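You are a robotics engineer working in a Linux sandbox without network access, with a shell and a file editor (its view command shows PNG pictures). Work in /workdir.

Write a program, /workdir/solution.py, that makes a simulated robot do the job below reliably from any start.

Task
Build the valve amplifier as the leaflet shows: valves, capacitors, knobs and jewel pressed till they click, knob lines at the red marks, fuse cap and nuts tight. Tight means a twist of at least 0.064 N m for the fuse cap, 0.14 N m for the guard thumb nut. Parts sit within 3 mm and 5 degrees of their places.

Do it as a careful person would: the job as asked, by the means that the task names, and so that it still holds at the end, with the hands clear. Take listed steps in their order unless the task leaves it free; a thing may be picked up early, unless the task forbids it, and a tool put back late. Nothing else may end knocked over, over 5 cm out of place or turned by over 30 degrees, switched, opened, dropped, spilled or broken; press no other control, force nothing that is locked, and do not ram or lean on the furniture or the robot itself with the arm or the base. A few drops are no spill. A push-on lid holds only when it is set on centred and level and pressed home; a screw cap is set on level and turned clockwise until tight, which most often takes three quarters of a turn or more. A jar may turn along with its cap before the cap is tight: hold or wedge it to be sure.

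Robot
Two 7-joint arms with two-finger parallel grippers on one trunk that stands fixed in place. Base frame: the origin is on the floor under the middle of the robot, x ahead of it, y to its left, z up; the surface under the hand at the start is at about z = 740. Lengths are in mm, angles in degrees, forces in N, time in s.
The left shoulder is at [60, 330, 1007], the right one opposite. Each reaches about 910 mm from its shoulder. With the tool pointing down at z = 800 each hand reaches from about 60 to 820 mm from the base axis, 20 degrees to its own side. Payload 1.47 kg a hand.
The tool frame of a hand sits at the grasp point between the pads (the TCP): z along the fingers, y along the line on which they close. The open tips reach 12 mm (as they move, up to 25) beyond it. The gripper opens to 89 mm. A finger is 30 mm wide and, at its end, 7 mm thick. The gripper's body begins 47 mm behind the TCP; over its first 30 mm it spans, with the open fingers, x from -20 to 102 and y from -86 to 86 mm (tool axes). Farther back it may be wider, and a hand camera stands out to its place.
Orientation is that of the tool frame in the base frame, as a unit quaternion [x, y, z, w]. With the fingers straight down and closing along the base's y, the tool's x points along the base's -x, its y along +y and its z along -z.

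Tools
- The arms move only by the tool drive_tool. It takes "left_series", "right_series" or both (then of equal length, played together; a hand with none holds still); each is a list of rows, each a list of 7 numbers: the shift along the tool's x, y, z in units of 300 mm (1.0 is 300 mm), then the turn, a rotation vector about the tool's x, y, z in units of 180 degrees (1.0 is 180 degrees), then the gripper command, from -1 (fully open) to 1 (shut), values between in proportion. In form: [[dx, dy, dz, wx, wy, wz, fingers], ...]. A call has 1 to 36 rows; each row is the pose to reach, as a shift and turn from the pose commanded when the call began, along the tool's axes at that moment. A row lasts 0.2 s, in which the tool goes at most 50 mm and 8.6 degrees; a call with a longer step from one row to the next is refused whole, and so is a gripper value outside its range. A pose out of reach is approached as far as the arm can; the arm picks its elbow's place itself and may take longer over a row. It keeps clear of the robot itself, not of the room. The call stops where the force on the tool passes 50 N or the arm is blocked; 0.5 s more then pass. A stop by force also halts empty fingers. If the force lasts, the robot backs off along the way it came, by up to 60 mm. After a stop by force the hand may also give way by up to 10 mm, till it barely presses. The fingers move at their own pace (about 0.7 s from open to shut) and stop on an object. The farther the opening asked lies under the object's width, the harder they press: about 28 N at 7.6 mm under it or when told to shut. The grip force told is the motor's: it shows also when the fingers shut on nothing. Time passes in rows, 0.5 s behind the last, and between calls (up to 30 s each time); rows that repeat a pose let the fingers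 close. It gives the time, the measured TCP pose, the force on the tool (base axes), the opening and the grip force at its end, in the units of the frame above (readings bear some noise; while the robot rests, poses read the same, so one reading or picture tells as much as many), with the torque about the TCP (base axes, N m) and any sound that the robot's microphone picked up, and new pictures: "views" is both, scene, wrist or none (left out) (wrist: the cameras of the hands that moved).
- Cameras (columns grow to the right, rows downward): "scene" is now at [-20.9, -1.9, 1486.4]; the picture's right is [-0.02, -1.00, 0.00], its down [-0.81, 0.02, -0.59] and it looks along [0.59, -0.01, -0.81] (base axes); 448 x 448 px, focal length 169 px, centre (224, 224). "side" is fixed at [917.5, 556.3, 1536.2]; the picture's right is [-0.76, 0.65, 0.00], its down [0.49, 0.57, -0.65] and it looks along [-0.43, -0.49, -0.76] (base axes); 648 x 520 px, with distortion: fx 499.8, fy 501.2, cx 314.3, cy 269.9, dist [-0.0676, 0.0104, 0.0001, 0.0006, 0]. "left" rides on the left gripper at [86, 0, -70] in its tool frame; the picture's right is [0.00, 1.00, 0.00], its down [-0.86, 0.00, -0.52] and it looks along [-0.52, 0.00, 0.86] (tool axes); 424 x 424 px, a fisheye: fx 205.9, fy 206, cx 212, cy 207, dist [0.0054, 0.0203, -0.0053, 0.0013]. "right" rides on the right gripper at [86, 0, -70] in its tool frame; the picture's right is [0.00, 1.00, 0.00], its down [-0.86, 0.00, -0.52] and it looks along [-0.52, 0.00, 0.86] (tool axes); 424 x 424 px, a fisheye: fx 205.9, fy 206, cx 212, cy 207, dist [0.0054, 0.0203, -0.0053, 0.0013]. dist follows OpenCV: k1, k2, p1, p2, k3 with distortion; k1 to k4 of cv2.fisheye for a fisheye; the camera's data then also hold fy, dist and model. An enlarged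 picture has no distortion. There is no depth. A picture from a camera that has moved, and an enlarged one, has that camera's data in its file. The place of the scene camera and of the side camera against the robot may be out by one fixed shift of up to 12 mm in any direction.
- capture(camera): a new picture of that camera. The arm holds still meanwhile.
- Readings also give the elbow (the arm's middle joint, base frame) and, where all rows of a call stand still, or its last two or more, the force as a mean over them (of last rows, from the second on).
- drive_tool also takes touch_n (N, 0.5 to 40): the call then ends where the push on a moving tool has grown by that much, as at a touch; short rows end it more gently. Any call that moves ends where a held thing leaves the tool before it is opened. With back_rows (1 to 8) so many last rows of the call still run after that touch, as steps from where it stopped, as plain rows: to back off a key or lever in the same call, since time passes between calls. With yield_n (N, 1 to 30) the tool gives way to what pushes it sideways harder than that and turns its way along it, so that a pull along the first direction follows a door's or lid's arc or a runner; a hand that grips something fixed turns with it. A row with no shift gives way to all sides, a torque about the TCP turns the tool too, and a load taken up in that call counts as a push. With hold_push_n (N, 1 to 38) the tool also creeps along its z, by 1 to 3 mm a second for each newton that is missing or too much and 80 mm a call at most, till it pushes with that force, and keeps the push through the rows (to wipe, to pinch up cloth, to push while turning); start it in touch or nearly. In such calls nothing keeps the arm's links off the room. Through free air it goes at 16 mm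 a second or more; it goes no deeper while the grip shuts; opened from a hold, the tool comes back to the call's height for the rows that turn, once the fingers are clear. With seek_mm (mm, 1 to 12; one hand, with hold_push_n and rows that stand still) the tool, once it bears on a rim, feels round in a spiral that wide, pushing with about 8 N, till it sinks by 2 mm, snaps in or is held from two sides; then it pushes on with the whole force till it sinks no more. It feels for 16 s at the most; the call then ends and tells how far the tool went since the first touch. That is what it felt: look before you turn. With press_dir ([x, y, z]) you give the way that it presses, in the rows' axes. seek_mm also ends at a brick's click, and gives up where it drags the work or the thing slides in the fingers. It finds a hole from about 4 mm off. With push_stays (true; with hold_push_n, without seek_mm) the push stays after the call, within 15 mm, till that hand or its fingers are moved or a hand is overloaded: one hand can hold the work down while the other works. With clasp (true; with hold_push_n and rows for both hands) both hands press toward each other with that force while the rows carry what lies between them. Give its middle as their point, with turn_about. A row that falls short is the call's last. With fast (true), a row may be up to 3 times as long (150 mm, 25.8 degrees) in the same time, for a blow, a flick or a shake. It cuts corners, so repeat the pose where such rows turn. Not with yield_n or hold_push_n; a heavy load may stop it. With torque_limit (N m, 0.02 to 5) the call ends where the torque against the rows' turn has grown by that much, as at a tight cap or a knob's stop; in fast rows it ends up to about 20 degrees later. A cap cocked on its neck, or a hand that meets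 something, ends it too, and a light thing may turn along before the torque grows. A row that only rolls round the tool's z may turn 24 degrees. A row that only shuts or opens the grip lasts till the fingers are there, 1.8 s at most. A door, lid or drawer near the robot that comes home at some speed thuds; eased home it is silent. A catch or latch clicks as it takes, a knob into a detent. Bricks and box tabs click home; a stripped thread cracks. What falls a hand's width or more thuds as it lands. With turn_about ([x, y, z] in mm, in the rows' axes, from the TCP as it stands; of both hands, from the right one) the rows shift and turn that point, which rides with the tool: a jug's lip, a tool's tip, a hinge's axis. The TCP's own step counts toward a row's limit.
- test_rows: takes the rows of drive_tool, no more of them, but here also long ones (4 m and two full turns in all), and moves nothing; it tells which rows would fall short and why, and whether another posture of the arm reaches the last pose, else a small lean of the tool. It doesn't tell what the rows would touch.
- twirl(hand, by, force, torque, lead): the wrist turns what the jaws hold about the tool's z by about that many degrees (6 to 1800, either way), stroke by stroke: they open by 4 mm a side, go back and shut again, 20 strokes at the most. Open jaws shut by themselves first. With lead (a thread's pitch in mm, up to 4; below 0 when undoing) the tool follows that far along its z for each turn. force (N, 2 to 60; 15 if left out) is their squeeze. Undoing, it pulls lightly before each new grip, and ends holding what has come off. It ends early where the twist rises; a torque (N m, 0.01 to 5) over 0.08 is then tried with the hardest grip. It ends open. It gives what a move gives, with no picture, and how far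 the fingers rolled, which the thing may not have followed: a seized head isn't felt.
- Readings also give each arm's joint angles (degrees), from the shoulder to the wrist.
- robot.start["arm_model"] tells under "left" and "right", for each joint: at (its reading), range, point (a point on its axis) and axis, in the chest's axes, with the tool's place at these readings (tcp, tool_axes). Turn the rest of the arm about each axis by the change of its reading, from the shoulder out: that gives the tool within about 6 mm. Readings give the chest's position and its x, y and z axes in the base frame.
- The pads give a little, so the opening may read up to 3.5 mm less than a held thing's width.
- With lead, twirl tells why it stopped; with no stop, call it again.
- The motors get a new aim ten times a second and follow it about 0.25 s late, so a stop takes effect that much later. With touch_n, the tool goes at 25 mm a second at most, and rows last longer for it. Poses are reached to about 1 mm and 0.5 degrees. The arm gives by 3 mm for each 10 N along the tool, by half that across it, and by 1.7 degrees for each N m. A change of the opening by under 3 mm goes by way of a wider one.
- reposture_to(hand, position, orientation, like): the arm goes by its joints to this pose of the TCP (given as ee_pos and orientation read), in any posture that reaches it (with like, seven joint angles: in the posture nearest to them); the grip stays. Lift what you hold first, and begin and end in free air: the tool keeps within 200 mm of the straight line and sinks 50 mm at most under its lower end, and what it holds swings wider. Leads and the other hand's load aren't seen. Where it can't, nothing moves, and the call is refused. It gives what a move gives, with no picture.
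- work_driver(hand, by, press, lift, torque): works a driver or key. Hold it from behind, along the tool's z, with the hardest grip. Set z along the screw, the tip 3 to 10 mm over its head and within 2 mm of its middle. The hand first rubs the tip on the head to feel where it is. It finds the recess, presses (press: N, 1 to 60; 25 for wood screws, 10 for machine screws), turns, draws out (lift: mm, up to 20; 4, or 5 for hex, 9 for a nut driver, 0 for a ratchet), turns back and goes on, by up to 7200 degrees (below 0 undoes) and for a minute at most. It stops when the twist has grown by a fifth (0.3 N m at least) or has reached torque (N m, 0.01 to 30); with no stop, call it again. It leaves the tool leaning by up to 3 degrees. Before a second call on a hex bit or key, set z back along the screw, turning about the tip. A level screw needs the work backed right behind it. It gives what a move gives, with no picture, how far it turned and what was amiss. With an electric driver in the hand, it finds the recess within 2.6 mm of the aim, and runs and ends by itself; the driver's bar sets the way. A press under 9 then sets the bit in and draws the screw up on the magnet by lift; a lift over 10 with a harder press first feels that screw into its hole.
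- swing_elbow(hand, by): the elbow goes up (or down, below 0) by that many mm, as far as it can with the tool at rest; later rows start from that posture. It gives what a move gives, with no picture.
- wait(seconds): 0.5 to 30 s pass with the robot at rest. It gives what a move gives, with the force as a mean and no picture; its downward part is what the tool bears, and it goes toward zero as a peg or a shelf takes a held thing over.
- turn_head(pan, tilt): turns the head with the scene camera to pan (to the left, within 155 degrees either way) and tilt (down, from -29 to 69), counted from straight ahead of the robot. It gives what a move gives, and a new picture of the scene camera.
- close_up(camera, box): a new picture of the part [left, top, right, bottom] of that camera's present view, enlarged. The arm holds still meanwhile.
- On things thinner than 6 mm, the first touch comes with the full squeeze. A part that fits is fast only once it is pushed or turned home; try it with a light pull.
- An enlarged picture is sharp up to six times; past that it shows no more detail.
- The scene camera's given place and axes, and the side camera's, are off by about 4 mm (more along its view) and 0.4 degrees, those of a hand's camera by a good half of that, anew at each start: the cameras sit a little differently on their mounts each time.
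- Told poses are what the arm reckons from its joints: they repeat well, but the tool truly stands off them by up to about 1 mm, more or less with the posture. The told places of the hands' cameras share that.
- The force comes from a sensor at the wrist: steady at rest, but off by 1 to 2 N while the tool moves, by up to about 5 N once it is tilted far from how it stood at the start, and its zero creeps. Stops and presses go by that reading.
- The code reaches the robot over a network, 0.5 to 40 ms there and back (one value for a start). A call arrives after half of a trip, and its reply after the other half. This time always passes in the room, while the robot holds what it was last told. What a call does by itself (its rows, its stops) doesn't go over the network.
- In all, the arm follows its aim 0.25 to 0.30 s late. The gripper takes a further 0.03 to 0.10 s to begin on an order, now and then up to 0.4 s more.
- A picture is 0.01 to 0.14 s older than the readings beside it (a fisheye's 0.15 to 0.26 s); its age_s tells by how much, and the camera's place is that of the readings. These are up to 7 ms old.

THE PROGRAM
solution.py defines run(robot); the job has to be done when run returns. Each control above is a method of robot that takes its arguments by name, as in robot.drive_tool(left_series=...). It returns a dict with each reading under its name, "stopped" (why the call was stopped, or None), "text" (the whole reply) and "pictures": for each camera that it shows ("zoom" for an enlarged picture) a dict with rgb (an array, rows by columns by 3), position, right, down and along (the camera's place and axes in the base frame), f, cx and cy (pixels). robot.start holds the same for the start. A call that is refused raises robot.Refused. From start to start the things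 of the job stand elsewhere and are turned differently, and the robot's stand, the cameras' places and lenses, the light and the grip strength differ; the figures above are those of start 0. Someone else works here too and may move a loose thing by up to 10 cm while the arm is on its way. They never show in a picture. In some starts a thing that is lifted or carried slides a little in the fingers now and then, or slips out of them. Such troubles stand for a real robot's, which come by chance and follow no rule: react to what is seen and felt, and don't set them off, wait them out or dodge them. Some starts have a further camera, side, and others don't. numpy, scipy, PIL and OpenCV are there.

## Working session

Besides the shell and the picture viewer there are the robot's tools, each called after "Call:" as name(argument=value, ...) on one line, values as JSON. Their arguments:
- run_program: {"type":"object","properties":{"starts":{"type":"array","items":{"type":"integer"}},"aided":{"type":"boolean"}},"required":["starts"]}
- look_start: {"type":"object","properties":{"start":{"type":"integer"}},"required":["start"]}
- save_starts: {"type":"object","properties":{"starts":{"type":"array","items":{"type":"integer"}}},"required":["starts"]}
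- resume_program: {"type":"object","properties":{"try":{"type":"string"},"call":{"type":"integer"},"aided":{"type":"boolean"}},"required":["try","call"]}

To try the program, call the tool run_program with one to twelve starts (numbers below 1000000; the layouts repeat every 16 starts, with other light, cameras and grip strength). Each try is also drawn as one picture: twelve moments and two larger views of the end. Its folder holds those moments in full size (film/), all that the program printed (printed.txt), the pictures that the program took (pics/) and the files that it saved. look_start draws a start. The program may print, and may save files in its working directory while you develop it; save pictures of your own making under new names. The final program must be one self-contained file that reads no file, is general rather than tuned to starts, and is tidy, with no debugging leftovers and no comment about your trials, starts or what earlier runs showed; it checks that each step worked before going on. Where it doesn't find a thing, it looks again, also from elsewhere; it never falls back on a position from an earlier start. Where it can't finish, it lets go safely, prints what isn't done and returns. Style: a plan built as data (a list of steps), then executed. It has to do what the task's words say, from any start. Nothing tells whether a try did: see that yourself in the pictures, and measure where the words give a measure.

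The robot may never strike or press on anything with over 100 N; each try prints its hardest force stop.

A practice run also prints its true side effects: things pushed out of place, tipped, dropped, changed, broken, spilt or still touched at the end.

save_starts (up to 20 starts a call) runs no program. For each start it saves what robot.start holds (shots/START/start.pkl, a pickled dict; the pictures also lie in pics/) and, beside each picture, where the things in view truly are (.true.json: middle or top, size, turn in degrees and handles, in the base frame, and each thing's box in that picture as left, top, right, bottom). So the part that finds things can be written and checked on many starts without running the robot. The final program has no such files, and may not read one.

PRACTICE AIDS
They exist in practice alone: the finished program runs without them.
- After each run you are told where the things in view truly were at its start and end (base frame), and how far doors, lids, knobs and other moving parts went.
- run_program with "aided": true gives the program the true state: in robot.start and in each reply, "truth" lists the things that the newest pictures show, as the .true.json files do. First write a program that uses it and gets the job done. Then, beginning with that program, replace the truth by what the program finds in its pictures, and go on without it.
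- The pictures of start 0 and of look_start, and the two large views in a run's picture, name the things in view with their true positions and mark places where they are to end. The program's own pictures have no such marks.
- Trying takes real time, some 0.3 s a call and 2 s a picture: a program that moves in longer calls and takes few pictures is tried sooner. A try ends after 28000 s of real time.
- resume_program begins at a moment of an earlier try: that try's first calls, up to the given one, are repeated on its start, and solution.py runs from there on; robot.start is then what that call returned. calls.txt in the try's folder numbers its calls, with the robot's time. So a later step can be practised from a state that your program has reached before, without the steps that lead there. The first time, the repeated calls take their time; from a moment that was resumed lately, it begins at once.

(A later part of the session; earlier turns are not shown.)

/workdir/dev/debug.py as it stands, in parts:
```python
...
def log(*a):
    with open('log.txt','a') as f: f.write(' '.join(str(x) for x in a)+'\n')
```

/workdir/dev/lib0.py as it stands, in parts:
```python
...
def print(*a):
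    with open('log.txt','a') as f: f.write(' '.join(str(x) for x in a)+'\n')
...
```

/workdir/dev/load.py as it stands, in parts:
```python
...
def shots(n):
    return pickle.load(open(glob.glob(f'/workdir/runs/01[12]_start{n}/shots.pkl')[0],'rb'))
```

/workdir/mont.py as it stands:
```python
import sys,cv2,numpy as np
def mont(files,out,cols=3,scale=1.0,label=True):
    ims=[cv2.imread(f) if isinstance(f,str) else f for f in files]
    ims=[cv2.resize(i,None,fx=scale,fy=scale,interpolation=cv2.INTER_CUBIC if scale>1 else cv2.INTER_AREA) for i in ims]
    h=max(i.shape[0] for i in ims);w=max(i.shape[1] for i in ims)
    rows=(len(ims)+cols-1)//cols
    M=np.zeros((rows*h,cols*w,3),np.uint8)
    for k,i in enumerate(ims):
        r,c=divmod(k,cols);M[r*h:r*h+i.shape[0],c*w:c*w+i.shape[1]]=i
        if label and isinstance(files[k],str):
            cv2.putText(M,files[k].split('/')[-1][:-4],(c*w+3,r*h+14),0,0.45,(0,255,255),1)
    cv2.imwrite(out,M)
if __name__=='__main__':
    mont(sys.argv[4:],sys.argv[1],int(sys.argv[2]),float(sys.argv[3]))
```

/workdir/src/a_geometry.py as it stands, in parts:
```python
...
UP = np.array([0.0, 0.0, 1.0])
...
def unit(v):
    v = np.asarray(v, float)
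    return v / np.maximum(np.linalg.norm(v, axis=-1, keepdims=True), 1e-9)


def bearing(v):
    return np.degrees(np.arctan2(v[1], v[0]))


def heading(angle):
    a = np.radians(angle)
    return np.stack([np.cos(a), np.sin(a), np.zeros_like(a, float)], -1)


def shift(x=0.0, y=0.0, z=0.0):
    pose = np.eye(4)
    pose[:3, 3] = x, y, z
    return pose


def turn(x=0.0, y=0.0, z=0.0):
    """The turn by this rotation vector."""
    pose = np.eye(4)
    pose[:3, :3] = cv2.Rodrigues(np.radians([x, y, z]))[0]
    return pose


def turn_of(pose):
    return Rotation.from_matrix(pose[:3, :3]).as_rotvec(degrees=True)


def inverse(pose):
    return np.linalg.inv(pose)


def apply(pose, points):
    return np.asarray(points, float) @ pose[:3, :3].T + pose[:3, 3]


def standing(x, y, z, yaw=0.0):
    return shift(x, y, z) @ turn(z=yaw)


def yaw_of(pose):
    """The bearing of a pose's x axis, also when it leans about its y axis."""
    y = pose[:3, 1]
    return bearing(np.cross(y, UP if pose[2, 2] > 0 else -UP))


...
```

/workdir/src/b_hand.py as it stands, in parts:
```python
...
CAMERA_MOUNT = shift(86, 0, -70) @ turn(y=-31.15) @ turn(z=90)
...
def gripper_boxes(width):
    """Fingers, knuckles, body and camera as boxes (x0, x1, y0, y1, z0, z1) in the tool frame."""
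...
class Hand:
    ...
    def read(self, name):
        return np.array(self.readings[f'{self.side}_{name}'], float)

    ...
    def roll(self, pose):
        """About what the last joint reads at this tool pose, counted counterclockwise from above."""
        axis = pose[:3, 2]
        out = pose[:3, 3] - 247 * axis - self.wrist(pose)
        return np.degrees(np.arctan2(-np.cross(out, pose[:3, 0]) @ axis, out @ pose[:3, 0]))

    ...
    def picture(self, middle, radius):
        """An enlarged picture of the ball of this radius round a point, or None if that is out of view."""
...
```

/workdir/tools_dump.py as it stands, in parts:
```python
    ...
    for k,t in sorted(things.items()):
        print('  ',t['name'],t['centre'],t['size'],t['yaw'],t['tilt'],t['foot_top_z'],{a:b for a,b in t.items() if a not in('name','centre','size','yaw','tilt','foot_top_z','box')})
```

Call:
run_program(starts=[16,28], aided=true)

```text
start 16: the program ran to its end; ended at 188 s after 137 calls; force stops 0; side effects: none; picture: runs/013_start16/film.png
truly, at the start (base frame, mm): amplifier chassis middle [479.0, -28.0, 815.0], turned 29.0 degrees; guard plate middle [700.0, 285.0, 757.0], turned -90.0 degrees; transformer cover middle [612.0, 360.0, 771.0], turned -90.0 degrees; spacer sleeve middle [620.0, 260.0, 788.0], turned -90.0 degrees; spacer sleeve middle [620.0, 200.0, 788.0], turned -90.0 degrees; fuse cap middle [420.0, 210.0, 751.0], turned 145.0 degrees; guard thumb nut middle [530.0, 361.0, 753.0], turned -24.0 degrees; guard thumb nut middle [452.0, 350.0, 747.0], turned -78.0 degrees; large valve middle [662.0, -260.0, 782.0], turned -62.0 degrees; small valve middle [589.0, -262.0, 773.0], turned -107.0 degrees; capacitor middle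 [593.0, -379.0, 773.0], turned 74.0 degrees; pointer knob middle [519.0, -266.0, 755.0], turned -57.0 degrees; large valve middle [812.0, -312.0, 776.0], turned -162.0 degrees; small valve middle [594.0, -336.0, 773.0], turned -32.0 degrees; capacitor middle [750.0, -347.0, 767.0], turned 61.0 degrees; pointer knob middle [502.0, -322.0, 755.0], turned 146.0 degrees
truly, at the end (base frame, mm): amplifier chassis middle [479.0, -28.0, 815.0], turned 29.0 degrees; guard plate middle [700.0, 285.0, 757.0], turned -90.0 degrees; transformer cover middle [612.0, 360.0, 771.0], turned -90.0 degrees; spacer sleeve middle [620.0, 260.0, 788.0], turned -90.0 degrees; spacer sleeve middle [620.0, 200.0, 788.0], turned -90.0 degrees; fuse cap middle [420.0, 210.0, 751.0], turned 145.0 degrees; guard thumb nut middle [530.0, 361.0, 753.0], turned -24.0 degrees; guard thumb nut middle [452.0, 350.0, 747.0], turned -78.0 degrees; large valve middle [662.0, -260.0, 782.0], turned -62.0 degrees; small valve middle [589.0, -262.0, 773.0], turned -107.0 degrees; capacitor middle [593.0, -379.0, 773.0], turned 74.0 degrees; pointer knob middle [519.0, -266.0, 755.0], turned -57.0 degrees; large valve middle [812.0, -312.0, 776.0], turned -162.0 degrees; small valve middle [594.0, -336.0, 773.0], turned -32.0 degrees; capacitor middle [750.0, -347.0, 767.0], turned 61.0 degrees; pointer knob middle [502.0, -322.0, 755.0], turned 146.0 degrees

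start 28: the program ran to its end; ended at 72 s after 56 calls; force stops 0; side effects: none; picture: runs/013_start28/film.png
truly, at the start (base frame, mm): amplifier chassis middle [591.0, 1.0, 815.0], turned 158.0 degrees; guard plate middle [750.0, 335.0, 757.0], turned -90.0 degrees; transformer cover middle [662.0, 410.0, 771.0], turned -90.0 degrees; fuse middle [592.0, 250.0, 762.0], turned -90.0 degrees; spacer sleeve middle [670.0, 310.0, 788.0], turned -90.0 degrees; spacer sleeve middle [670.0, 250.0, 788.0], turned -90.0 degrees; fuse cap middle [531.0, 330.0, 751.0], turned -144.0 degrees; guard thumb nut middle [809.0, 501.0, 747.0], turned 142.0 degrees; guard thumb nut middle [605.0, 418.0, 753.0], turned 12.0 degrees; large valve middle [800.0, -125.0, 776.0], turned -35.0 degrees; small valve middle [629.0, -227.0, 773.0], turned 128.0 degrees; capacitor middle [690.0, -373.0, 758.0], turned -99.0 degrees; pointer knob middle [584.0, -237.0, 755.0], turned 7.0 degrees; large valve middle [819.0, -282.0, 754.0], turned -76.0 degrees; small valve middle [650.0, -280.0, 773.0], turned -36.0 degrees; capacitor middle [888.0, -336.0, 752.0], turned 76.0 degrees
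truly, at the end (base frame, mm): amplifier chassis middle [591.0, 1.0, 815.0], turned 158.0 degrees; guard plate middle [750.0, 335.0, 757.0], turned -90.0 degrees; transformer cover middle [662.0, 410.0, 771.0], turned -90.0 degrees; fuse middle [592.0, 250.0, 762.0], turned -90.0 degrees; spacer sleeve middle [670.0, 310.0, 788.0], turned -90.0 degrees; spacer sleeve middle [670.0, 250.0, 788.0], turned -90.0 degrees; fuse cap middle [531.0, 330.0, 751.0], turned -144.0 degrees; guard thumb nut middle [809.0, 501.0, 747.0], turned 142.0 degrees; guard thumb nut middle [605.0, 418.0, 753.0], turned 12.0 degrees; large valve middle [800.0, -125.0, 776.0], turned -35.0 degrees; small valve middle [629.0, -227.0, 773.0], turned 128.0 degrees; capacitor middle [690.0, -373.0, 758.0], turned -99.0 degrees; pointer knob middle [584.0, -237.0, 755.0], turned 7.0 degrees; large valve middle [819.0, -282.0, 754.0], turned -76.0 degrees; small valve middle [650.0, -280.0, 773.0], turned -36.0 degrees; capacitor middle [888.0, -336.0, 752.0], turned 76.0 degrees
```

```bash
cd /workdir && cat runs/013*/log.txt; python3 - <<'E'
from dev.load import *
ims=[]
for n in (16,28):
    S,T=pickle.load(open(f'runs/013_start{n}/shots.pkl','rb'))
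    ims+=[s['pic']['rgb'][:,:,::-1] for s in S if s['tag']!='chassis']
    print([s['tag'][0] for s in S if s['tag']!='chassis'])
mont(ims,'v/a.png',8,0.58)
E
```

```text
['large valve', 'large valve', 'large valve', 'small valve', 'small valve', 'small valve', 'capacitor', 'capacitor', 'capacitor', 'pointer knob', 'pointer knob', 'pointer knob', 'jewel', 'jewel', 'jewel', 'guard plate', 'guard plate', 'guard plate', 'guard plate', 'guard plate', 'guard plate', 'guard plate', 'guard plate', 'guard plate', 'transformer cover', 'transformer cover', 'transformer cover', 'spacer sleeve', 'spacer sleeve', 'spacer sleeve', 'fuse cap', 'fuse cap', 'fuse cap', 'guard thumb nut', 'guard thumb nut', 'guard thumb nut']
['capacitor', 'capacitor', 'capacitor', 'large valve', 'capacitor']cat: 'runs/013*/log.txt': No such file or directory
```

View /workdir/v/a.png

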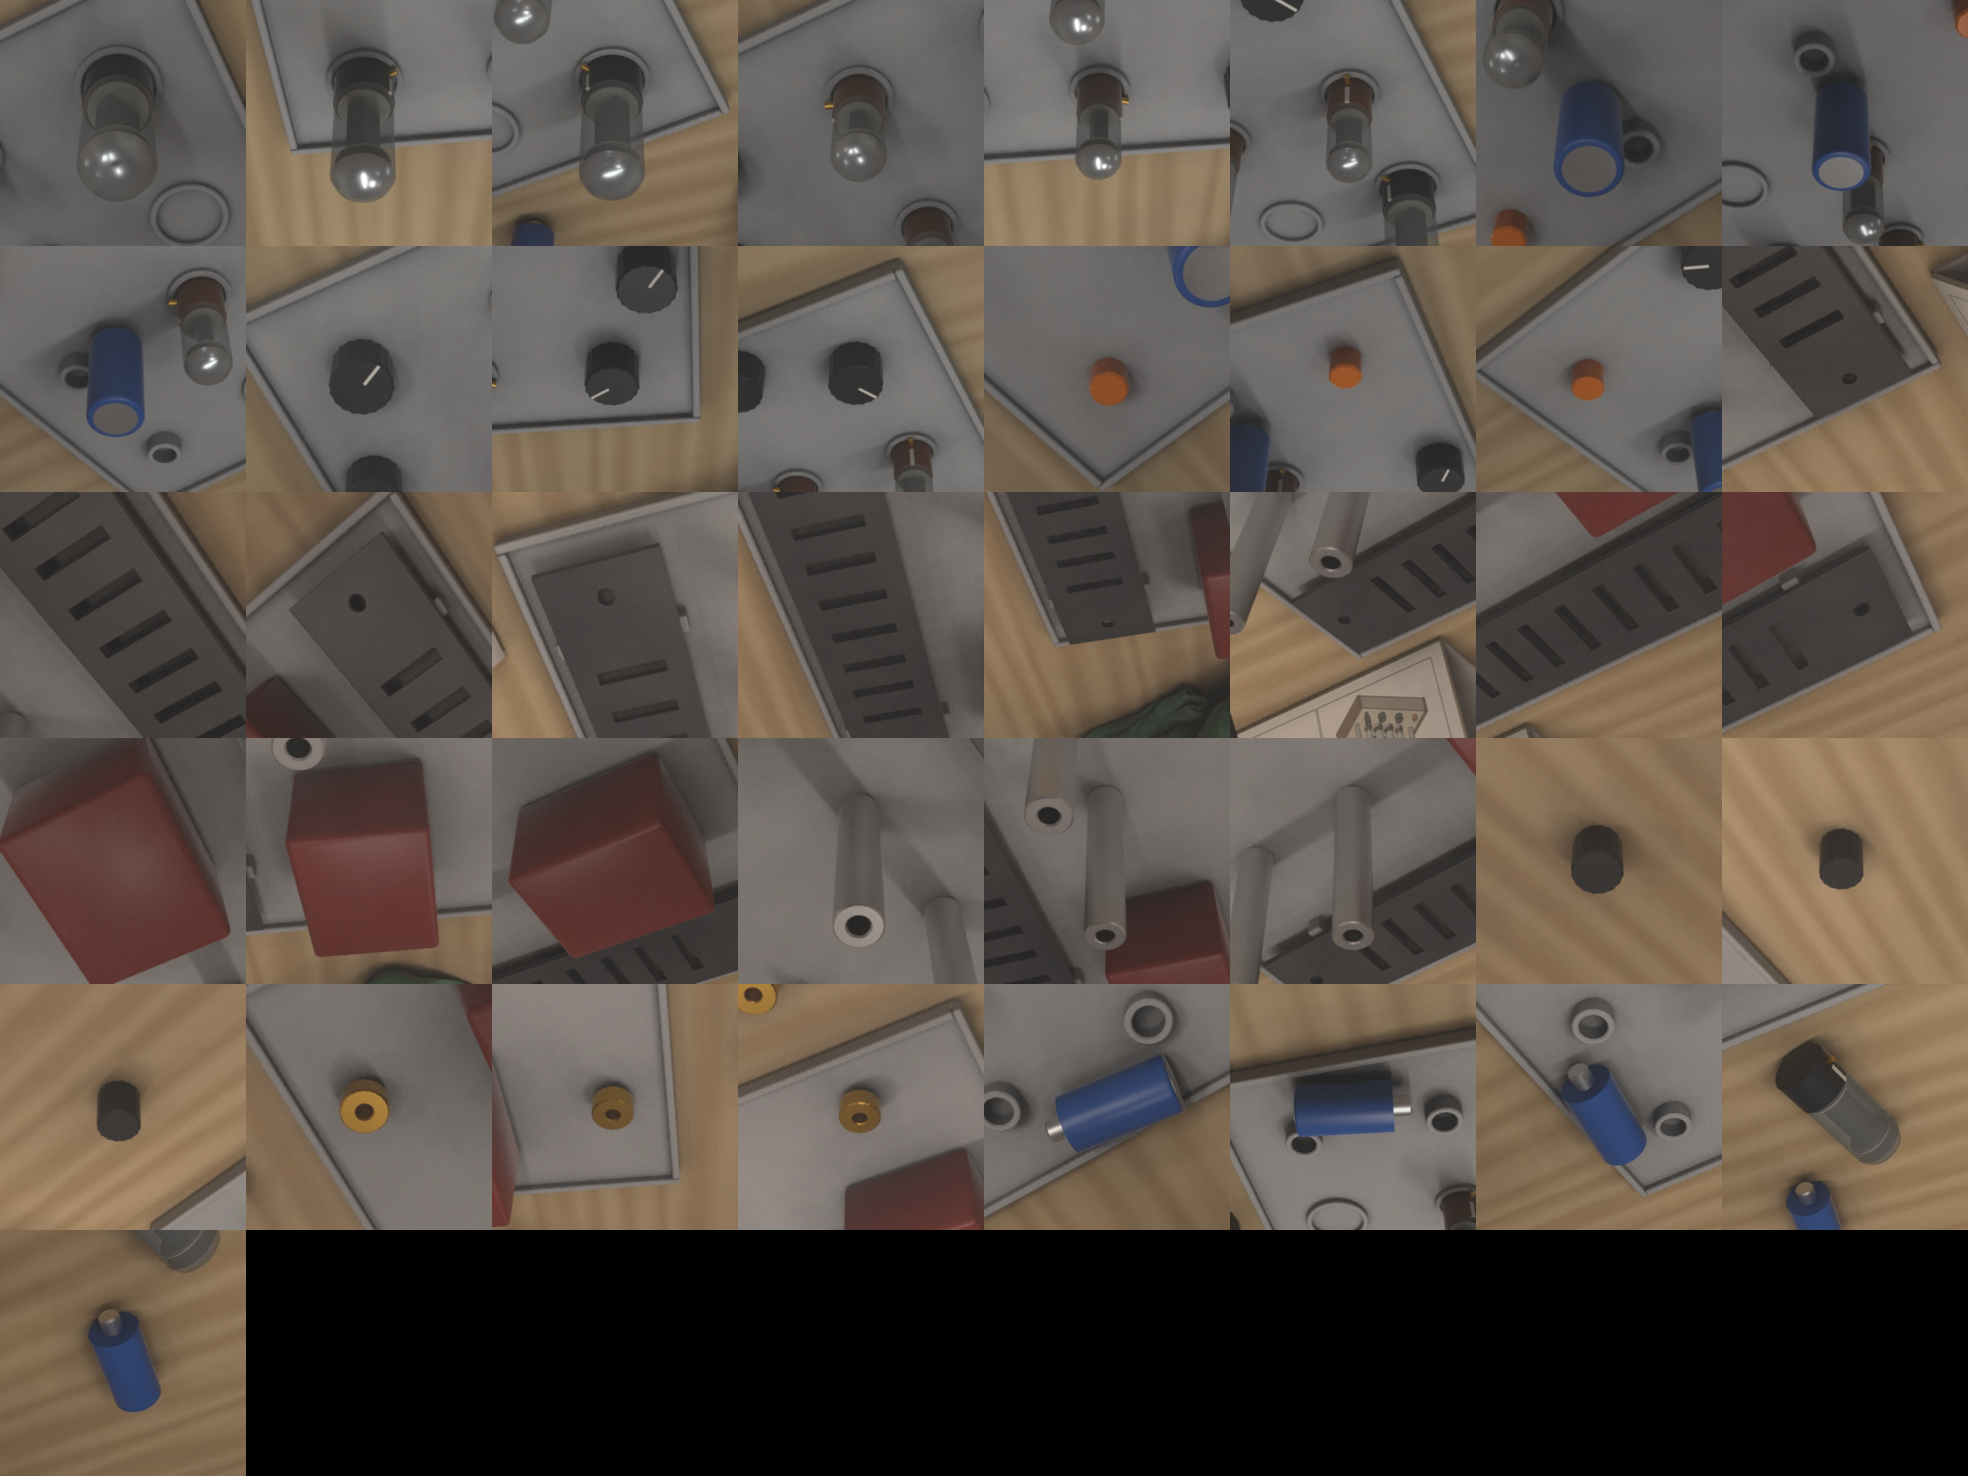

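```bash
cd /workdir && cat > src/c_view.py <<'E'
# ---------------------------------------------------------------- pictures

BRIGHT, DARK = (0.33, 0.34, 0.33), (-0.5, -0.35, -0.15)
BLUE, YELLOW, RED = (-0.7, 0.0, 0.7), (0.6, 0.4, -1.0), (1.0, -0.7, -0.3)


def corners(box):
    return np.array(list(product(box[0:2], box[2:4], box[4:6])), float)


def sample(image, pixels):
    flat = pixels.reshape(-1, pixels.shape[-2], 2).astype(np.float32)
    found = cv2.remap(image, flat, None, cv2.INTER_LINEAR, borderMode=cv2.BORDER_REPLICATE)
    return found.reshape(pixels.shape[:-1] + image.shape[2:])


class View:
    """An enlarged picture of a hand's camera. Colours are logarithms, so that shade only adds a constant."""

    def __init__(self, hand, picture, tool, width):
        axes = np.array([picture['right'], picture['down'], picture['along']]).T
        self.hand, self.tool = hand, tool.copy()
        self.tool[:3, :3] = Rotation.from_matrix(axes @ CAMERA_MOUNT[:3, :3].T).as_matrix()
        self.f, self.centre = picture['f'], np.array([picture['cx'], picture['cy']]) - 0.5
        self.colours = cv2.GaussianBlur(np.log(picture['rgb'].astype(np.float32) + 10), (0, 0), 0.8)
        self.clear = np.pad(np.ones(np.subtract(self.colours.shape[:2], 4), np.float32), 2)
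        self.tones = {}
        for box in gripper_boxes(width)[:6]:
            self.hide(apply(self.tool, corners(box)))

    @property
    def camera(self):
        return self.tool @ self.hand.camera

    def project(self, points):
        camera = self.camera
        rays = (points - camera[:3, 3]) @ camera[:3, :3]
        return self.centre + self.f * rays[..., :2] / np.maximum(rays[..., 2:], 1.0)

    def hide(self, points):
        """Leaves out the part of the picture that a convex thing covers."""
        pixels = np.clip(self.project(points), -5000, 5000).astype(np.int32)
        cv2.fillConvexPoly(self.clear, cv2.convexHull(pixels), 0.0)

    def shows(self, pixels):
        return sample(self.clear, pixels) > 0.99

    def toned(self, tone):
        if tone not in self.tones:
            self.tones[tone] = self.colours @ np.float32(tone)
        return self.tones[tone]


def slopes(image, blur):
    """The direction in which the image falls off, of nearly unit length at clear edges."""
    smooth = cv2.GaussianBlur(image, (0, 0), blur)
    fall = -np.dstack([cv2.Sobel(smooth, -1, 1, 0), cv2.Sobel(smooth, -1, 0, 1)]) / 8
    return fall / np.sqrt((fall ** 2).sum(2, keepdims=True) + (0.03 / blur) ** 2)


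E
cat > src/d_shapes.py <<'E'
# ---------------------------------------------------------------- shapes

def edge(points, along, outward, sign, shown=UP, hidden=0.0):
    """Rows of: point, direction, outward, a face that must be in sight, one that must not, and a sign.

    The sign is 1 where the shape's tone is stronger inside the edge, -1 where it is weaker, 0 if unknown.
    """
    return np.stack(np.broadcast_arrays(points, along, outward, shown, hidden, float(sign)), 1)


def ring(x, y, z, radius, sign, count=20, arc=(0, 360)):
    outward = heading(np.linspace(*arc, count, endpoint=False))
    return edge((x, y, z) + radius * outward, np.cross(UP, outward), outward, sign)


def stroke(start, end, outward, sign, count=10, **faces):
    points = np.linspace(start, end, count + 2)[1:-1]
    return edge(points, unit(np.subtract(end, start)), unit(outward), sign, **faces)


def polygon(points, z, sign, count):
    """The sides of a level polygon whose corners run counterclockwise."""
    points = np.array([(*point, z) for point in points], float)
    return np.concatenate([stroke(a, b, np.cross(b - a, UP), sign, count)
                           for a, b in zip(points, np.roll(points, -1, 0))])


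def rectangle(x, y, z, half_x, half_y, sign, count):
    return polygon([(x - half_x, y - half_y), (x + half_x, y - half_y), (x + half_x, y + half_y),
                    (x - half_x, y + half_y)], z, sign, count)


def block(size, count):
    """The outline of a box that stands on the origin."""
    half, found = np.array(size) / 2, []
    for shown, hidden in product(np.concatenate([np.eye(3), -np.eye(3)]), repeat=2):
        along = np.cross(shown, hidden)
        if along.any():
            middle = (shown + hidden + UP) * half
            found.append(stroke(middle - along * half, middle + along * half, shown + hidden, 1,
                                int(count * abs(along @ half) / half.max()), shown=shown, hidden=hidden))
    return np.concatenate(found)


@dataclass(eq=False)
class Flat:
    """A shape with fixed edges."""
    tone: tuple
    size: tuple
    lines: np.ndarray

    def edges(self, eye):
        return self.lines


@dataclass(eq=False)
class Round:
    """A cylinder from z = low to its height, with rings on its top or else a dome."""
    tone: tuple
    radius: float
    height: float
    low: float = 0.0
    rings: tuple = ()
    dome: bool = False
    side_sign: int = 1

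    @property
    def size(self):
        return 2 * self.radius, 2 * self.radius, self.height

    def edges(self, eye):
        r, sign = self.radius, self.side_sign
        top = self.height - r * self.dome
        grazing = np.degrees(np.arccos(r / max(np.hypot(*eye[:2]), r)))
        found = [ring(0, 0, self.height, radius, ring_sign) for radius, ring_sign in self.rings]
        for outward in heading(bearing(eye) + np.array([-grazing, grazing])) if grazing > 30 else ():
            found.append(stroke(r * outward + self.low * UP, r * outward + top * UP, outward, sign,
                                int((top - self.low) / 6) + 4, shown=unit(eye - top * UP)))
        outward = heading(np.arange(0, 360, 12))
        for z, face in ((self.low, -UP), (top, UP))[:2 - self.dome]:
            for shown, hidden in ((face, outward), (outward, face)):
                found.append(edge(r * outward + z * UP, np.cross(UP, outward), outward + face, sign, shown, hidden))
        if self.dome:
            sight, sine = unit(eye - top * UP), r / np.linalg.norm(eye - top * UP)
            across = unit(np.cross(sight, UP + 1e-3))
            normals = sine * sight + np.sqrt(1 - sine ** 2) * outward @ [across, np.cross(sight, across), sight]
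            normals = normals[normals[:, 2] > 0]
            found.append(edge(top * UP + r * normals, unit(np.cross(sight, normals)), normals, sign, sight))
        return np.concatenate(found)


def edges_seen(shape, pose, view):
    """Points of a shape's edges that face the camera, the way across each as seen from there, and their signs."""
    eye = apply(inverse(pose), view.camera[:3, 3])
    points, along, outward, shown, hidden, signs = shape.edges(eye).transpose(1, 0, 2)
    sight = eye - points
    across = unit(np.cross(sight, along))
    across *= np.sign((across * outward).sum(1, keepdims=True))
    keep = ((shown * sight).sum(1) > 0) & ((hidden * sight).sum(1) <= 0)
    return apply(pose, points[keep]), across[keep] @ pose[:3, :3].T, signs[keep, 0]


def match_edges(shape, pose, view, window):
    """For each edge point in the picture: where it is, the way across, how far off the edge is, and how clear."""
    points, across, signs = edges_seen(shape, pose, view)
    keep = view.shows(view.project(points)) if len(points) else []
    points, across, signs = points[keep], across[keep], signs[keep]
    if not len(points):
        return points, across, signs, signs, signs
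    pixel = np.linalg.norm(points - view.camera[:3, 3], axis=1) / view.f
    step = np.maximum(window / 12, pixel / 4)
    stops = np.arange(-16, 17)
    profile = sample(view.toned(shape.tone), view.project(points[:, None] + (step[:, None] * stops)[..., None]
                                                          * across[:, None]))
    drop = profile[:, :-4] - profile[:, 4:]
    drop = np.where(signs[:, None] == 0, abs(drop), drop * signs[:, None])
    rows, peak = np.arange(len(drop)), 1 + (drop * (1 - 0.5 * (stops[2:-2] / 14) ** 2))[:, 1:-1].argmax(1)
    before, at, after = (drop[rows, peak + k] for k in (-1, 0, 1))
    fine = np.clip((before - after) / np.minimum(2 * (before - 2 * at + after), -1e-6), -1, 1)
    clear = np.clip(at / np.minimum(4 * step / pixel, 3) / 0.03 - 0.2, 0, 1) * (abs(peak - 14) < 13)
    return points, across, (peak - 14 + fine) * step, clear, pixel


def fit(shape, pose, views, spread, windows, hands=()):
    """Moves a pose till the shape's edges lie on those in the pictures.

    spread tells how far it may shift and turn along the base's axes. The cameras of these hands are corrected too.
    """
    pivot = apply(pose, UP * shape.size[2] / 2)
    jitter = 6 + 6 * len(hands)
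    spread = np.array([*spread, *(3, 3, 3, 0.3, 0.3, 0.3) * len(hands), *(0.3,) * 3 * len(views)]) + 1e-4
    state, first, mounts = np.zeros(len(spread)), pose, [hand.camera for hand in hands]
    for window in windows:
        rows, offsets, weights = [np.zeros((0, len(state)))], [[]], [[]]
        for n, view in enumerate(views):
            own = slice(jitter + 3 * n, jitter + 3 * n + 3)
            points, across, offset, clear, pixel = match_edges(shape, shift(*state[own]) @ pose, view, window)
            row = np.zeros((len(points), len(state)))
            row[:, :3] = row[:, own] = across
            row[:, 3:6] = np.radians(np.cross(points - pivot - state[:3], across))
            if view.hand in hands:
                camera, k = view.camera, 6 + 6 * hands.index(view.hand)
                row[:, k:k + 3] = -across @ camera[:3, :3]
                row[:, k + 3:k + 6] = -np.radians(np.cross(points - camera[:3, 3], across)) @ camera[:3, :3]
            rows.append(row)
            offsets.append(offset)
            weights.append(clear / np.maximum(window / 2, pixel) ** 2)
        rows, offsets, weights = map(np.concatenate, (rows, offsets, weights))
        change = np.zeros(len(state))
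        for _ in range(5):
            trust = weights / (1 + 6 * weights * (offsets - rows @ change) ** 2)
            change = np.linalg.solve(rows.T @ (rows * trust[:, None]) + np.diag(spread ** -2.0),
                                     rows.T @ (trust * offsets) - state / spread ** 2)
        state += change
        pose = shift(*(pivot + state[:3])) @ turn(*state[3:6]) @ shift(*-pivot) @ first
        for k, (hand, mount) in enumerate(zip(hands, mounts), 1):
            hand.camera = mount @ shift(*state[6 * k:6 * k + 3]) @ turn(*state[6 * k + 3:6 * k + 6])
    return pose


def support(shape, pose, views):
    """The share of a shape's edges that the pictures bear out."""
    found = [match_edges(shape, pose, view, 2.0)[2:] for view in views]
    offset, clear, pixel = (np.concatenate(column) for column in zip(*found))
    return float((clear * np.exp(-(offset / (0.6 + 0.5 * pixel)) ** 2)).sum() / (len(clear) + 10))


E
cat > src/e_things.py <<'E'
# ---------------------------------------------------------------- the amplifier

DECK = 49.0


def chassis_lines():
    lines = [rectangle(0, 60, 93, 32, 25, 0, 10), ring(100, -70, 69, 7, -1, 12), ring(100, -70, 69, 3.7, -1, 8),
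             ring(-100, -70, 55.3, 4, 1, 8)]
    for s in (-1, 1):
        lines += [ring(78 * s, 60, 59, 14, -1), ring(78 * s, 60, 59, 6, 0, 10), ring(112 * s, -12, 150.6, 2, 0, 8),
                  ring(35 * s, -70, 62.4, 2.25, 0, 8),
                  polygon([(35 * s - 3.5, -49), (35 * s, -55.5), (35 * s + 3.5, -49)], DECK, -1, 4),
                  stroke((130 * s, -90, DECK), (130 * s, 90, DECK), (s, 0, 0), 1, 30),
                  stroke((-125, 95 * s, DECK), (125, 95 * s, DECK), (0, s, 0), 0, 20)]
        for x, outer, inner in ((22, 17.4, 14.5), (64, 13.9, 11.0)):
            lines += [ring(x * s, -12, 58, outer, 1, 20, (-70, 250)), ring(x * s, -12, 58, inner, -1, 20, (-70, 250))]
    return np.concatenate(lines)


CHASSIS = Flat(BRIGHT, (280, 190, DECK), chassis_lines())
E
cat > dev/off.py <<'E'
import pickle,glob,numpy as np,cv2,sys,time,os
sys.path.insert(0,'/workdir');os.chdir('/workdir')
from mont import mont
np.set_printoptions(precision=2,suppress=True,linewidth=200)
for f in sorted(glob.glob('src/[a-h]_*.py')): exec(compile(open(f).read(),f,'exec'))
class FH:
    def __init__(s,side): s.side=side;s.camera=CAMERA_MOUNT.copy()
def load(path,hands=None):
    S,T=pickle.load(open(glob.glob(path+'/shots.pkl')[0],'rb'));H=hands or {k:FH(k) for k in('left','right')};V=[]
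    for s in S:
        v=View(H[s['side']],s['pic'],s['pose'],s['width']);v.tag=s['tag'];v.rgb=s['pic']['rgb'];V.append(v)
    return V,T,H
def tpose(t): return standing(t['centre'][0],t['centre'][1],t['foot_top_z'][0],t['yaw'])
def draw(v,items,scale=1.5,gain=1.3,crop=None):
    im=cv2.resize(np.clip(v.rgb[:,:,::-1]*gain,0,255).astype(np.uint8),None,fx=scale,fy=scale,interpolation=cv2.INTER_CUBIC)
    for shape,pose in items:
        P=edges_seen(shape,pose,v)[0];U=v.project(P)
        for u,ok in zip(U,v.shows(U)): cv2.circle(im,(int((u[0]+.5)*scale),int((u[1]+.5)*scale)),1,(0,255,0) if ok else (0,0,255),-1)
    if crop:
        u=(v.project(apply(pose,UP*shape.size[2]/2))+.5)*scale;im=cv2.getRectSubPix(im,(crop,crop),tuple(u))
    return im
def calib(V,T,H,tag='chassis'):
    ch=[t for t in T if 'chassis' in t['name']][0];C=[v for v in V if v.tag==tag]
    p=fit(CHASSIS,tpose(ch),C,(20,20,0,0,0,5),(6,6,4,3,2,1.5,1,1),list(H.values()));return p,C
E
python3 - <<'E'
exec(open('dev/off.py').read())
for n in (16,28):
    V,T,H=load(f'runs/013_start{n}');t=time.time();p,C=calib(V,T,H);print(time.time()-t,p[:3,3],yaw_of(p),support(CHASSIS,p,C),len(C))
    for h in H.values(): d=h.camera@inverse(CAMERA_MOUNT);print(h.side,h.camera[:3,3]-CAMERA_MOUNT[:3,3],turn_of(d))
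    if n==16: ims=[draw(v,[(CHASSIS,p)],1.4,1) for v in C[::3]]
    V,T,H=load(f'runs/01[12]_start{n}');p,C=calib(V,T,H,'survey');print('survey',p[:3,3],yaw_of(p),support(CHASSIS,p,C))
    for h in H.values(): d=h.camera@inverse(CAMERA_MOUNT);print(h.side,h.camera[:3,3]-CAMERA_MOUNT[:3,3],turn_of(d))
mont(ims,'v/a.png',3)
E
```

```text
0.17166900634765625 [478.84 -28.42 740.  ] 29.287930865899185 0.708731291132547 16
left [-1.55  0.55  0.38] [-0.15  0.03 -0.05]
right [ 2.36  3.11 -1.46] [ 0.13  0.05 -0.01]
survey [478.41 -25.39 740.  ] 29.073452856746712 0.777608292791833
left [-1.65 -0.39 -0.34] [0.14 0.02 0.19]
right [ 2.11  0.57 -1.24] [0.24 0.01 0.25]
0.23662924766540527 [591.38   1.13 740.  ] 157.56801405918992 0.8309655224378816 16
left [-1.72  0.98  0.26] [0.17 0.22 0.08]
right [ 0.71 -1.12 -0.3 ] [ 0.04 -0.17 -0.07]
survey [590.82   0.67 740.  ] 157.6111671361766 0.821818512612973
left [-2.05  1.26  0.05] [ 0.19  0.28 -0.03]
right [-0.63 -1.09 -0.26] [-0.03 -0.07 -0.08]
```

View /workdir/v/a.png

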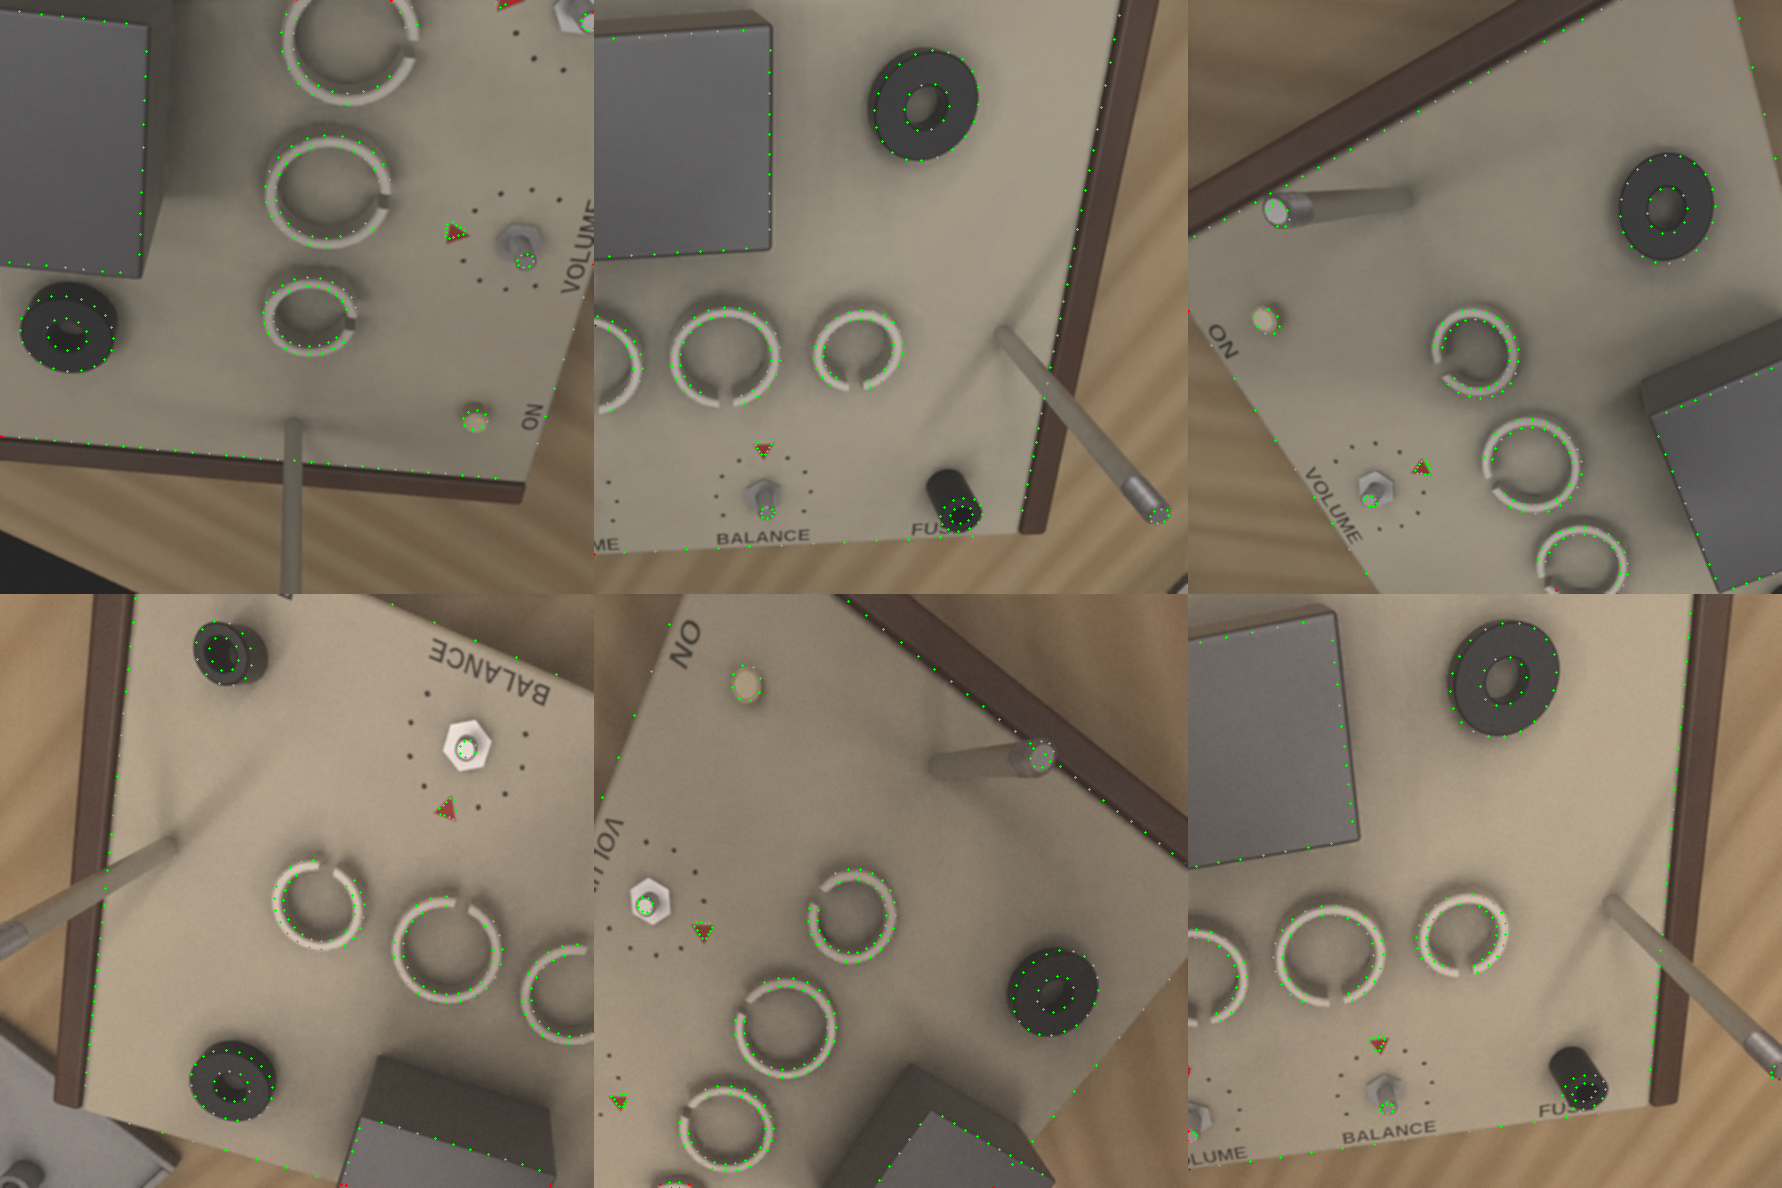

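```bash
cd /workdir && cat > dev/meas.py <<'E'
exec(open('dev/off.py').read())
D=[]
for n in (16,28):
    V,T,H=load(f'runs/013_start{n}');p,C=calib(V,T,H);D.append((V,T,H,p,C))
def group(name,lines,data):
    A=[];B=[];W=[]
    for shape_tone,p,C in data:
        for v in C:
            P,ac,off,cl,px=match_edges(Flat(shape_tone,(0,0,0),lines),p,v,1.2)
            if len(P)==0: continue
            a=ac@p[:3,:3];h=np.hypot(a[:,0],a[:,1]);A.append(np.c_[a,h]);B.append(off);W.append(cl)
    A,B,W=map(np.concatenate,(A,B,W));x=np.zeros(4)
    for k in range(8):
        w=W/(1+((B-A@x)/.2)**2);x=np.linalg.solve(A.T@(A*w[:,None])+np.eye(4)*.1,A.T@(w*B))
    print(f'{name:10s} dx,dy,dz,dr',x,'n',len(B),'clear',round(W.mean(),2),'mad',round(np.median(abs(B-A@x)),2))
if __name__=='__main__':
  data=[(BRIGHT,p,C) for V,T,H,p,C in D]
  group('transf',rectangle(0,60,93,32,25,0,10),data);group('fuse o',ring(100,-70,69,7,-1),data);group('fuse i',ring(100,-70,69,3.7,-1),data);group('lamp',ring(-100,-70,55.3,4,1),data)
  for s in(-1,1):
    group('cap o',ring(78*s,60,59,14,-1),data);group('cap i',ring(78*s,60,59,6,0),data);group('post',ring(112*s,-12,150.6,2,0),data);group('shaft',ring(35*s,-70,62.4,2.25,0),data)
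    group('tri',polygon([(35*s-3.5,-49),(35*s,-55.5),(35*s+3.5,-49)],DECK,-1,4),data)
    for x,o,i in((22,17.4,14.5),(64,13.9,11)):
        group('v o',ring(x*s,-12,58,o,1,20,(-70,250)),data);group('v i',ring(x*s,-12,58,i,-1,20,(-70,250)),data)
  group('cheek',np.concatenate([stroke((130*s,-90,DECK),(130*s,90,DECK),(s,0,0),1,30) for s in(-1,1)]),data)
  group('front',np.concatenate([stroke((-125,95*s,DECK),(125,95*s,DECK),(0,s,0),0,20) for s in(-1,1)]),data)
  V,T,H,p,C=D[0]
  K={'large valve':Round(DARK,14,72,dome=True),'small valve':Round(DARK,10.5,55,dome=True),'capacitor':Round(BLUE,12.5,55,9,((10,-1),)),'pointer knob':Round(DARK,13,18),'jewel':Round(RED,8,14),
     'spacer sleeve':Round(BRIGHT,8,85,0,((8,1),(4,-1)),side_sign=0),'fuse cap':Round(DARK,10.5,22),'guard thumb nut':Round(YELLOW,10,14,0,((4,-1),))}
  ims=[]
  for name,sh in K.items():
    U=[v for v in V if v.tag[0]==name];c,t=U[0].tag[1:];q=tpose(t) if t else standing(525,-405,746)
    q=fit(sh,q,U,(9,9,1.5,0,0,0),(9,6,4,3,2,1.5,1));print(name,q[:3,3],c,round(support(sh,q,U),2))
    ims+=[draw(v,[(sh,q)],1.5,1.5,crop=470 if sh.height>50 else 235) for v in U[:2]]
  mont([cv2.resize(i,(470,470)) for i in ims],'v/a.png',4)
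E
python3 dev/meas.py
```

```text
transf     dx,dy,dz,dr [-0.05 -0.02  0.96  0.44] n 608 clear 0.99 mad 0.21
fuse o     dx,dy,dz,dr [ 0.07 -0.07 -0.1   0.09] n 320 clear 0.85 mad 0.27
fuse i     dx,dy,dz,dr [ 0.14 -0.07  0.69  0.29] n 320 clear 0.99 mad 0.24
lamp       dx,dy,dz,dr [ 0.06  0.06  0.41 -0.17] n 320 clear 1.0 mad 0.25
cap o      dx,dy,dz,dr [-0.01  0.13 -0.22  0.08] n 320 clear 0.82 mad 0.3
cap i      dx,dy,dz,dr [-0.15  0.22  0.58 -0.3 ] n 320 clear 0.98 mad 0.26
post       dx,dy,dz,dr [-0.12  0.19  0.46  0.06] n 196 clear 0.98 mad 0.22
shaft      dx,dy,dz,dr [-0.09 -0.07  0.15  0.03] n 329 clear 0.99 mad 0.26
tri        dx,dy,dz,dr [ 0.05 -0.13  1.21 -0.07] n 206 clear 1.0 mad 0.22
v o        dx,dy,dz,dr [-0.06 -0.05  0.29 -0.04] n 547 clear 1.0 mad 0.24
v i        dx,dy,dz,dr [-0.06  0.02  0.15  0.07] n 555 clear 1.0 mad 0.22
v o        dx,dy,dz,dr [-0.07  0.02  0.17 -0.06] n 336 clear 1.0 mad 0.24
v i        dx,dy,dz,dr [-0.07 -0.02  0.29  0.04] n 338 clear 1.0 mad 0.21
cap o      dx,dy,dz,dr [-0.    0.11 -0.27  0.13] n 320 clear 0.83 mad 0.3
cap i      dx,dy,dz,dr [ 0.13  0.03  0.65 -0.35] n 320 clear 0.97 mad 0.34
post       dx,dy,dz,dr [0.04 0.22 0.34 0.07] n 163 clear 1.0 mad 0.14
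shaft      dx,dy,dz,dr [ 0.1  -0.06  0.14  0.04] n 344 clear 1.0 mad 0.22
tri        dx,dy,dz,dr [ 0.11 -0.07  1.42 -0.  ] n 228 clear 1.0 mad 0.22
v o        dx,dy,dz,dr [ 0.02 -0.09  0.37 -0.06] n 542 clear 1.0 mad 0.2
v i        dx,dy,dz,dr [0.01 0.   0.24 0.01] n 555 clear 1.0 mad 0.21
v o        dx,dy,dz,dr [ 0.06  0.02  0.21 -0.03] n 328 clear 1.0 mad 0.23
v i        dx,dy,dz,dr [0.06 0.04 0.22 0.01] n 323 clear 1.0 mad 0.22
cheek      dx,dy,dz,dr [ 0.09  0.    0.29 -0.19] n 880 clear 0.98 mad 0.31
front      dx,dy,dz,dr [-0.    0.02 -0.22 -0.13] n 369 clear 0.93 mad 0.18
large valve [ 662.44 -259.31  748.14] [ 662. -260.  782.] 0.56
small valve [ 590.56 -262.69  747.99] [ 589. -262.  773.] 0.56
capacitor [ 592.17 -379.57  746.78] [ 593. -379.  773.] 0.56
pointer knob [ 518.4  -266.22  746.37] [ 519. -266.  755.] 0.64
jewel [ 525.53 -409.94  746.67] [ 525. -405.  752.] 0.62
spacer sleeve [620.07 260.35 746.25] [620. 260. 788.] 0.67
fuse cap [420.16 209.27 740.74] [420. 210. 751.] 0.73
guard thumb nut [529.94 361.15 746.01] [530. 361. 753.] 0.46
```

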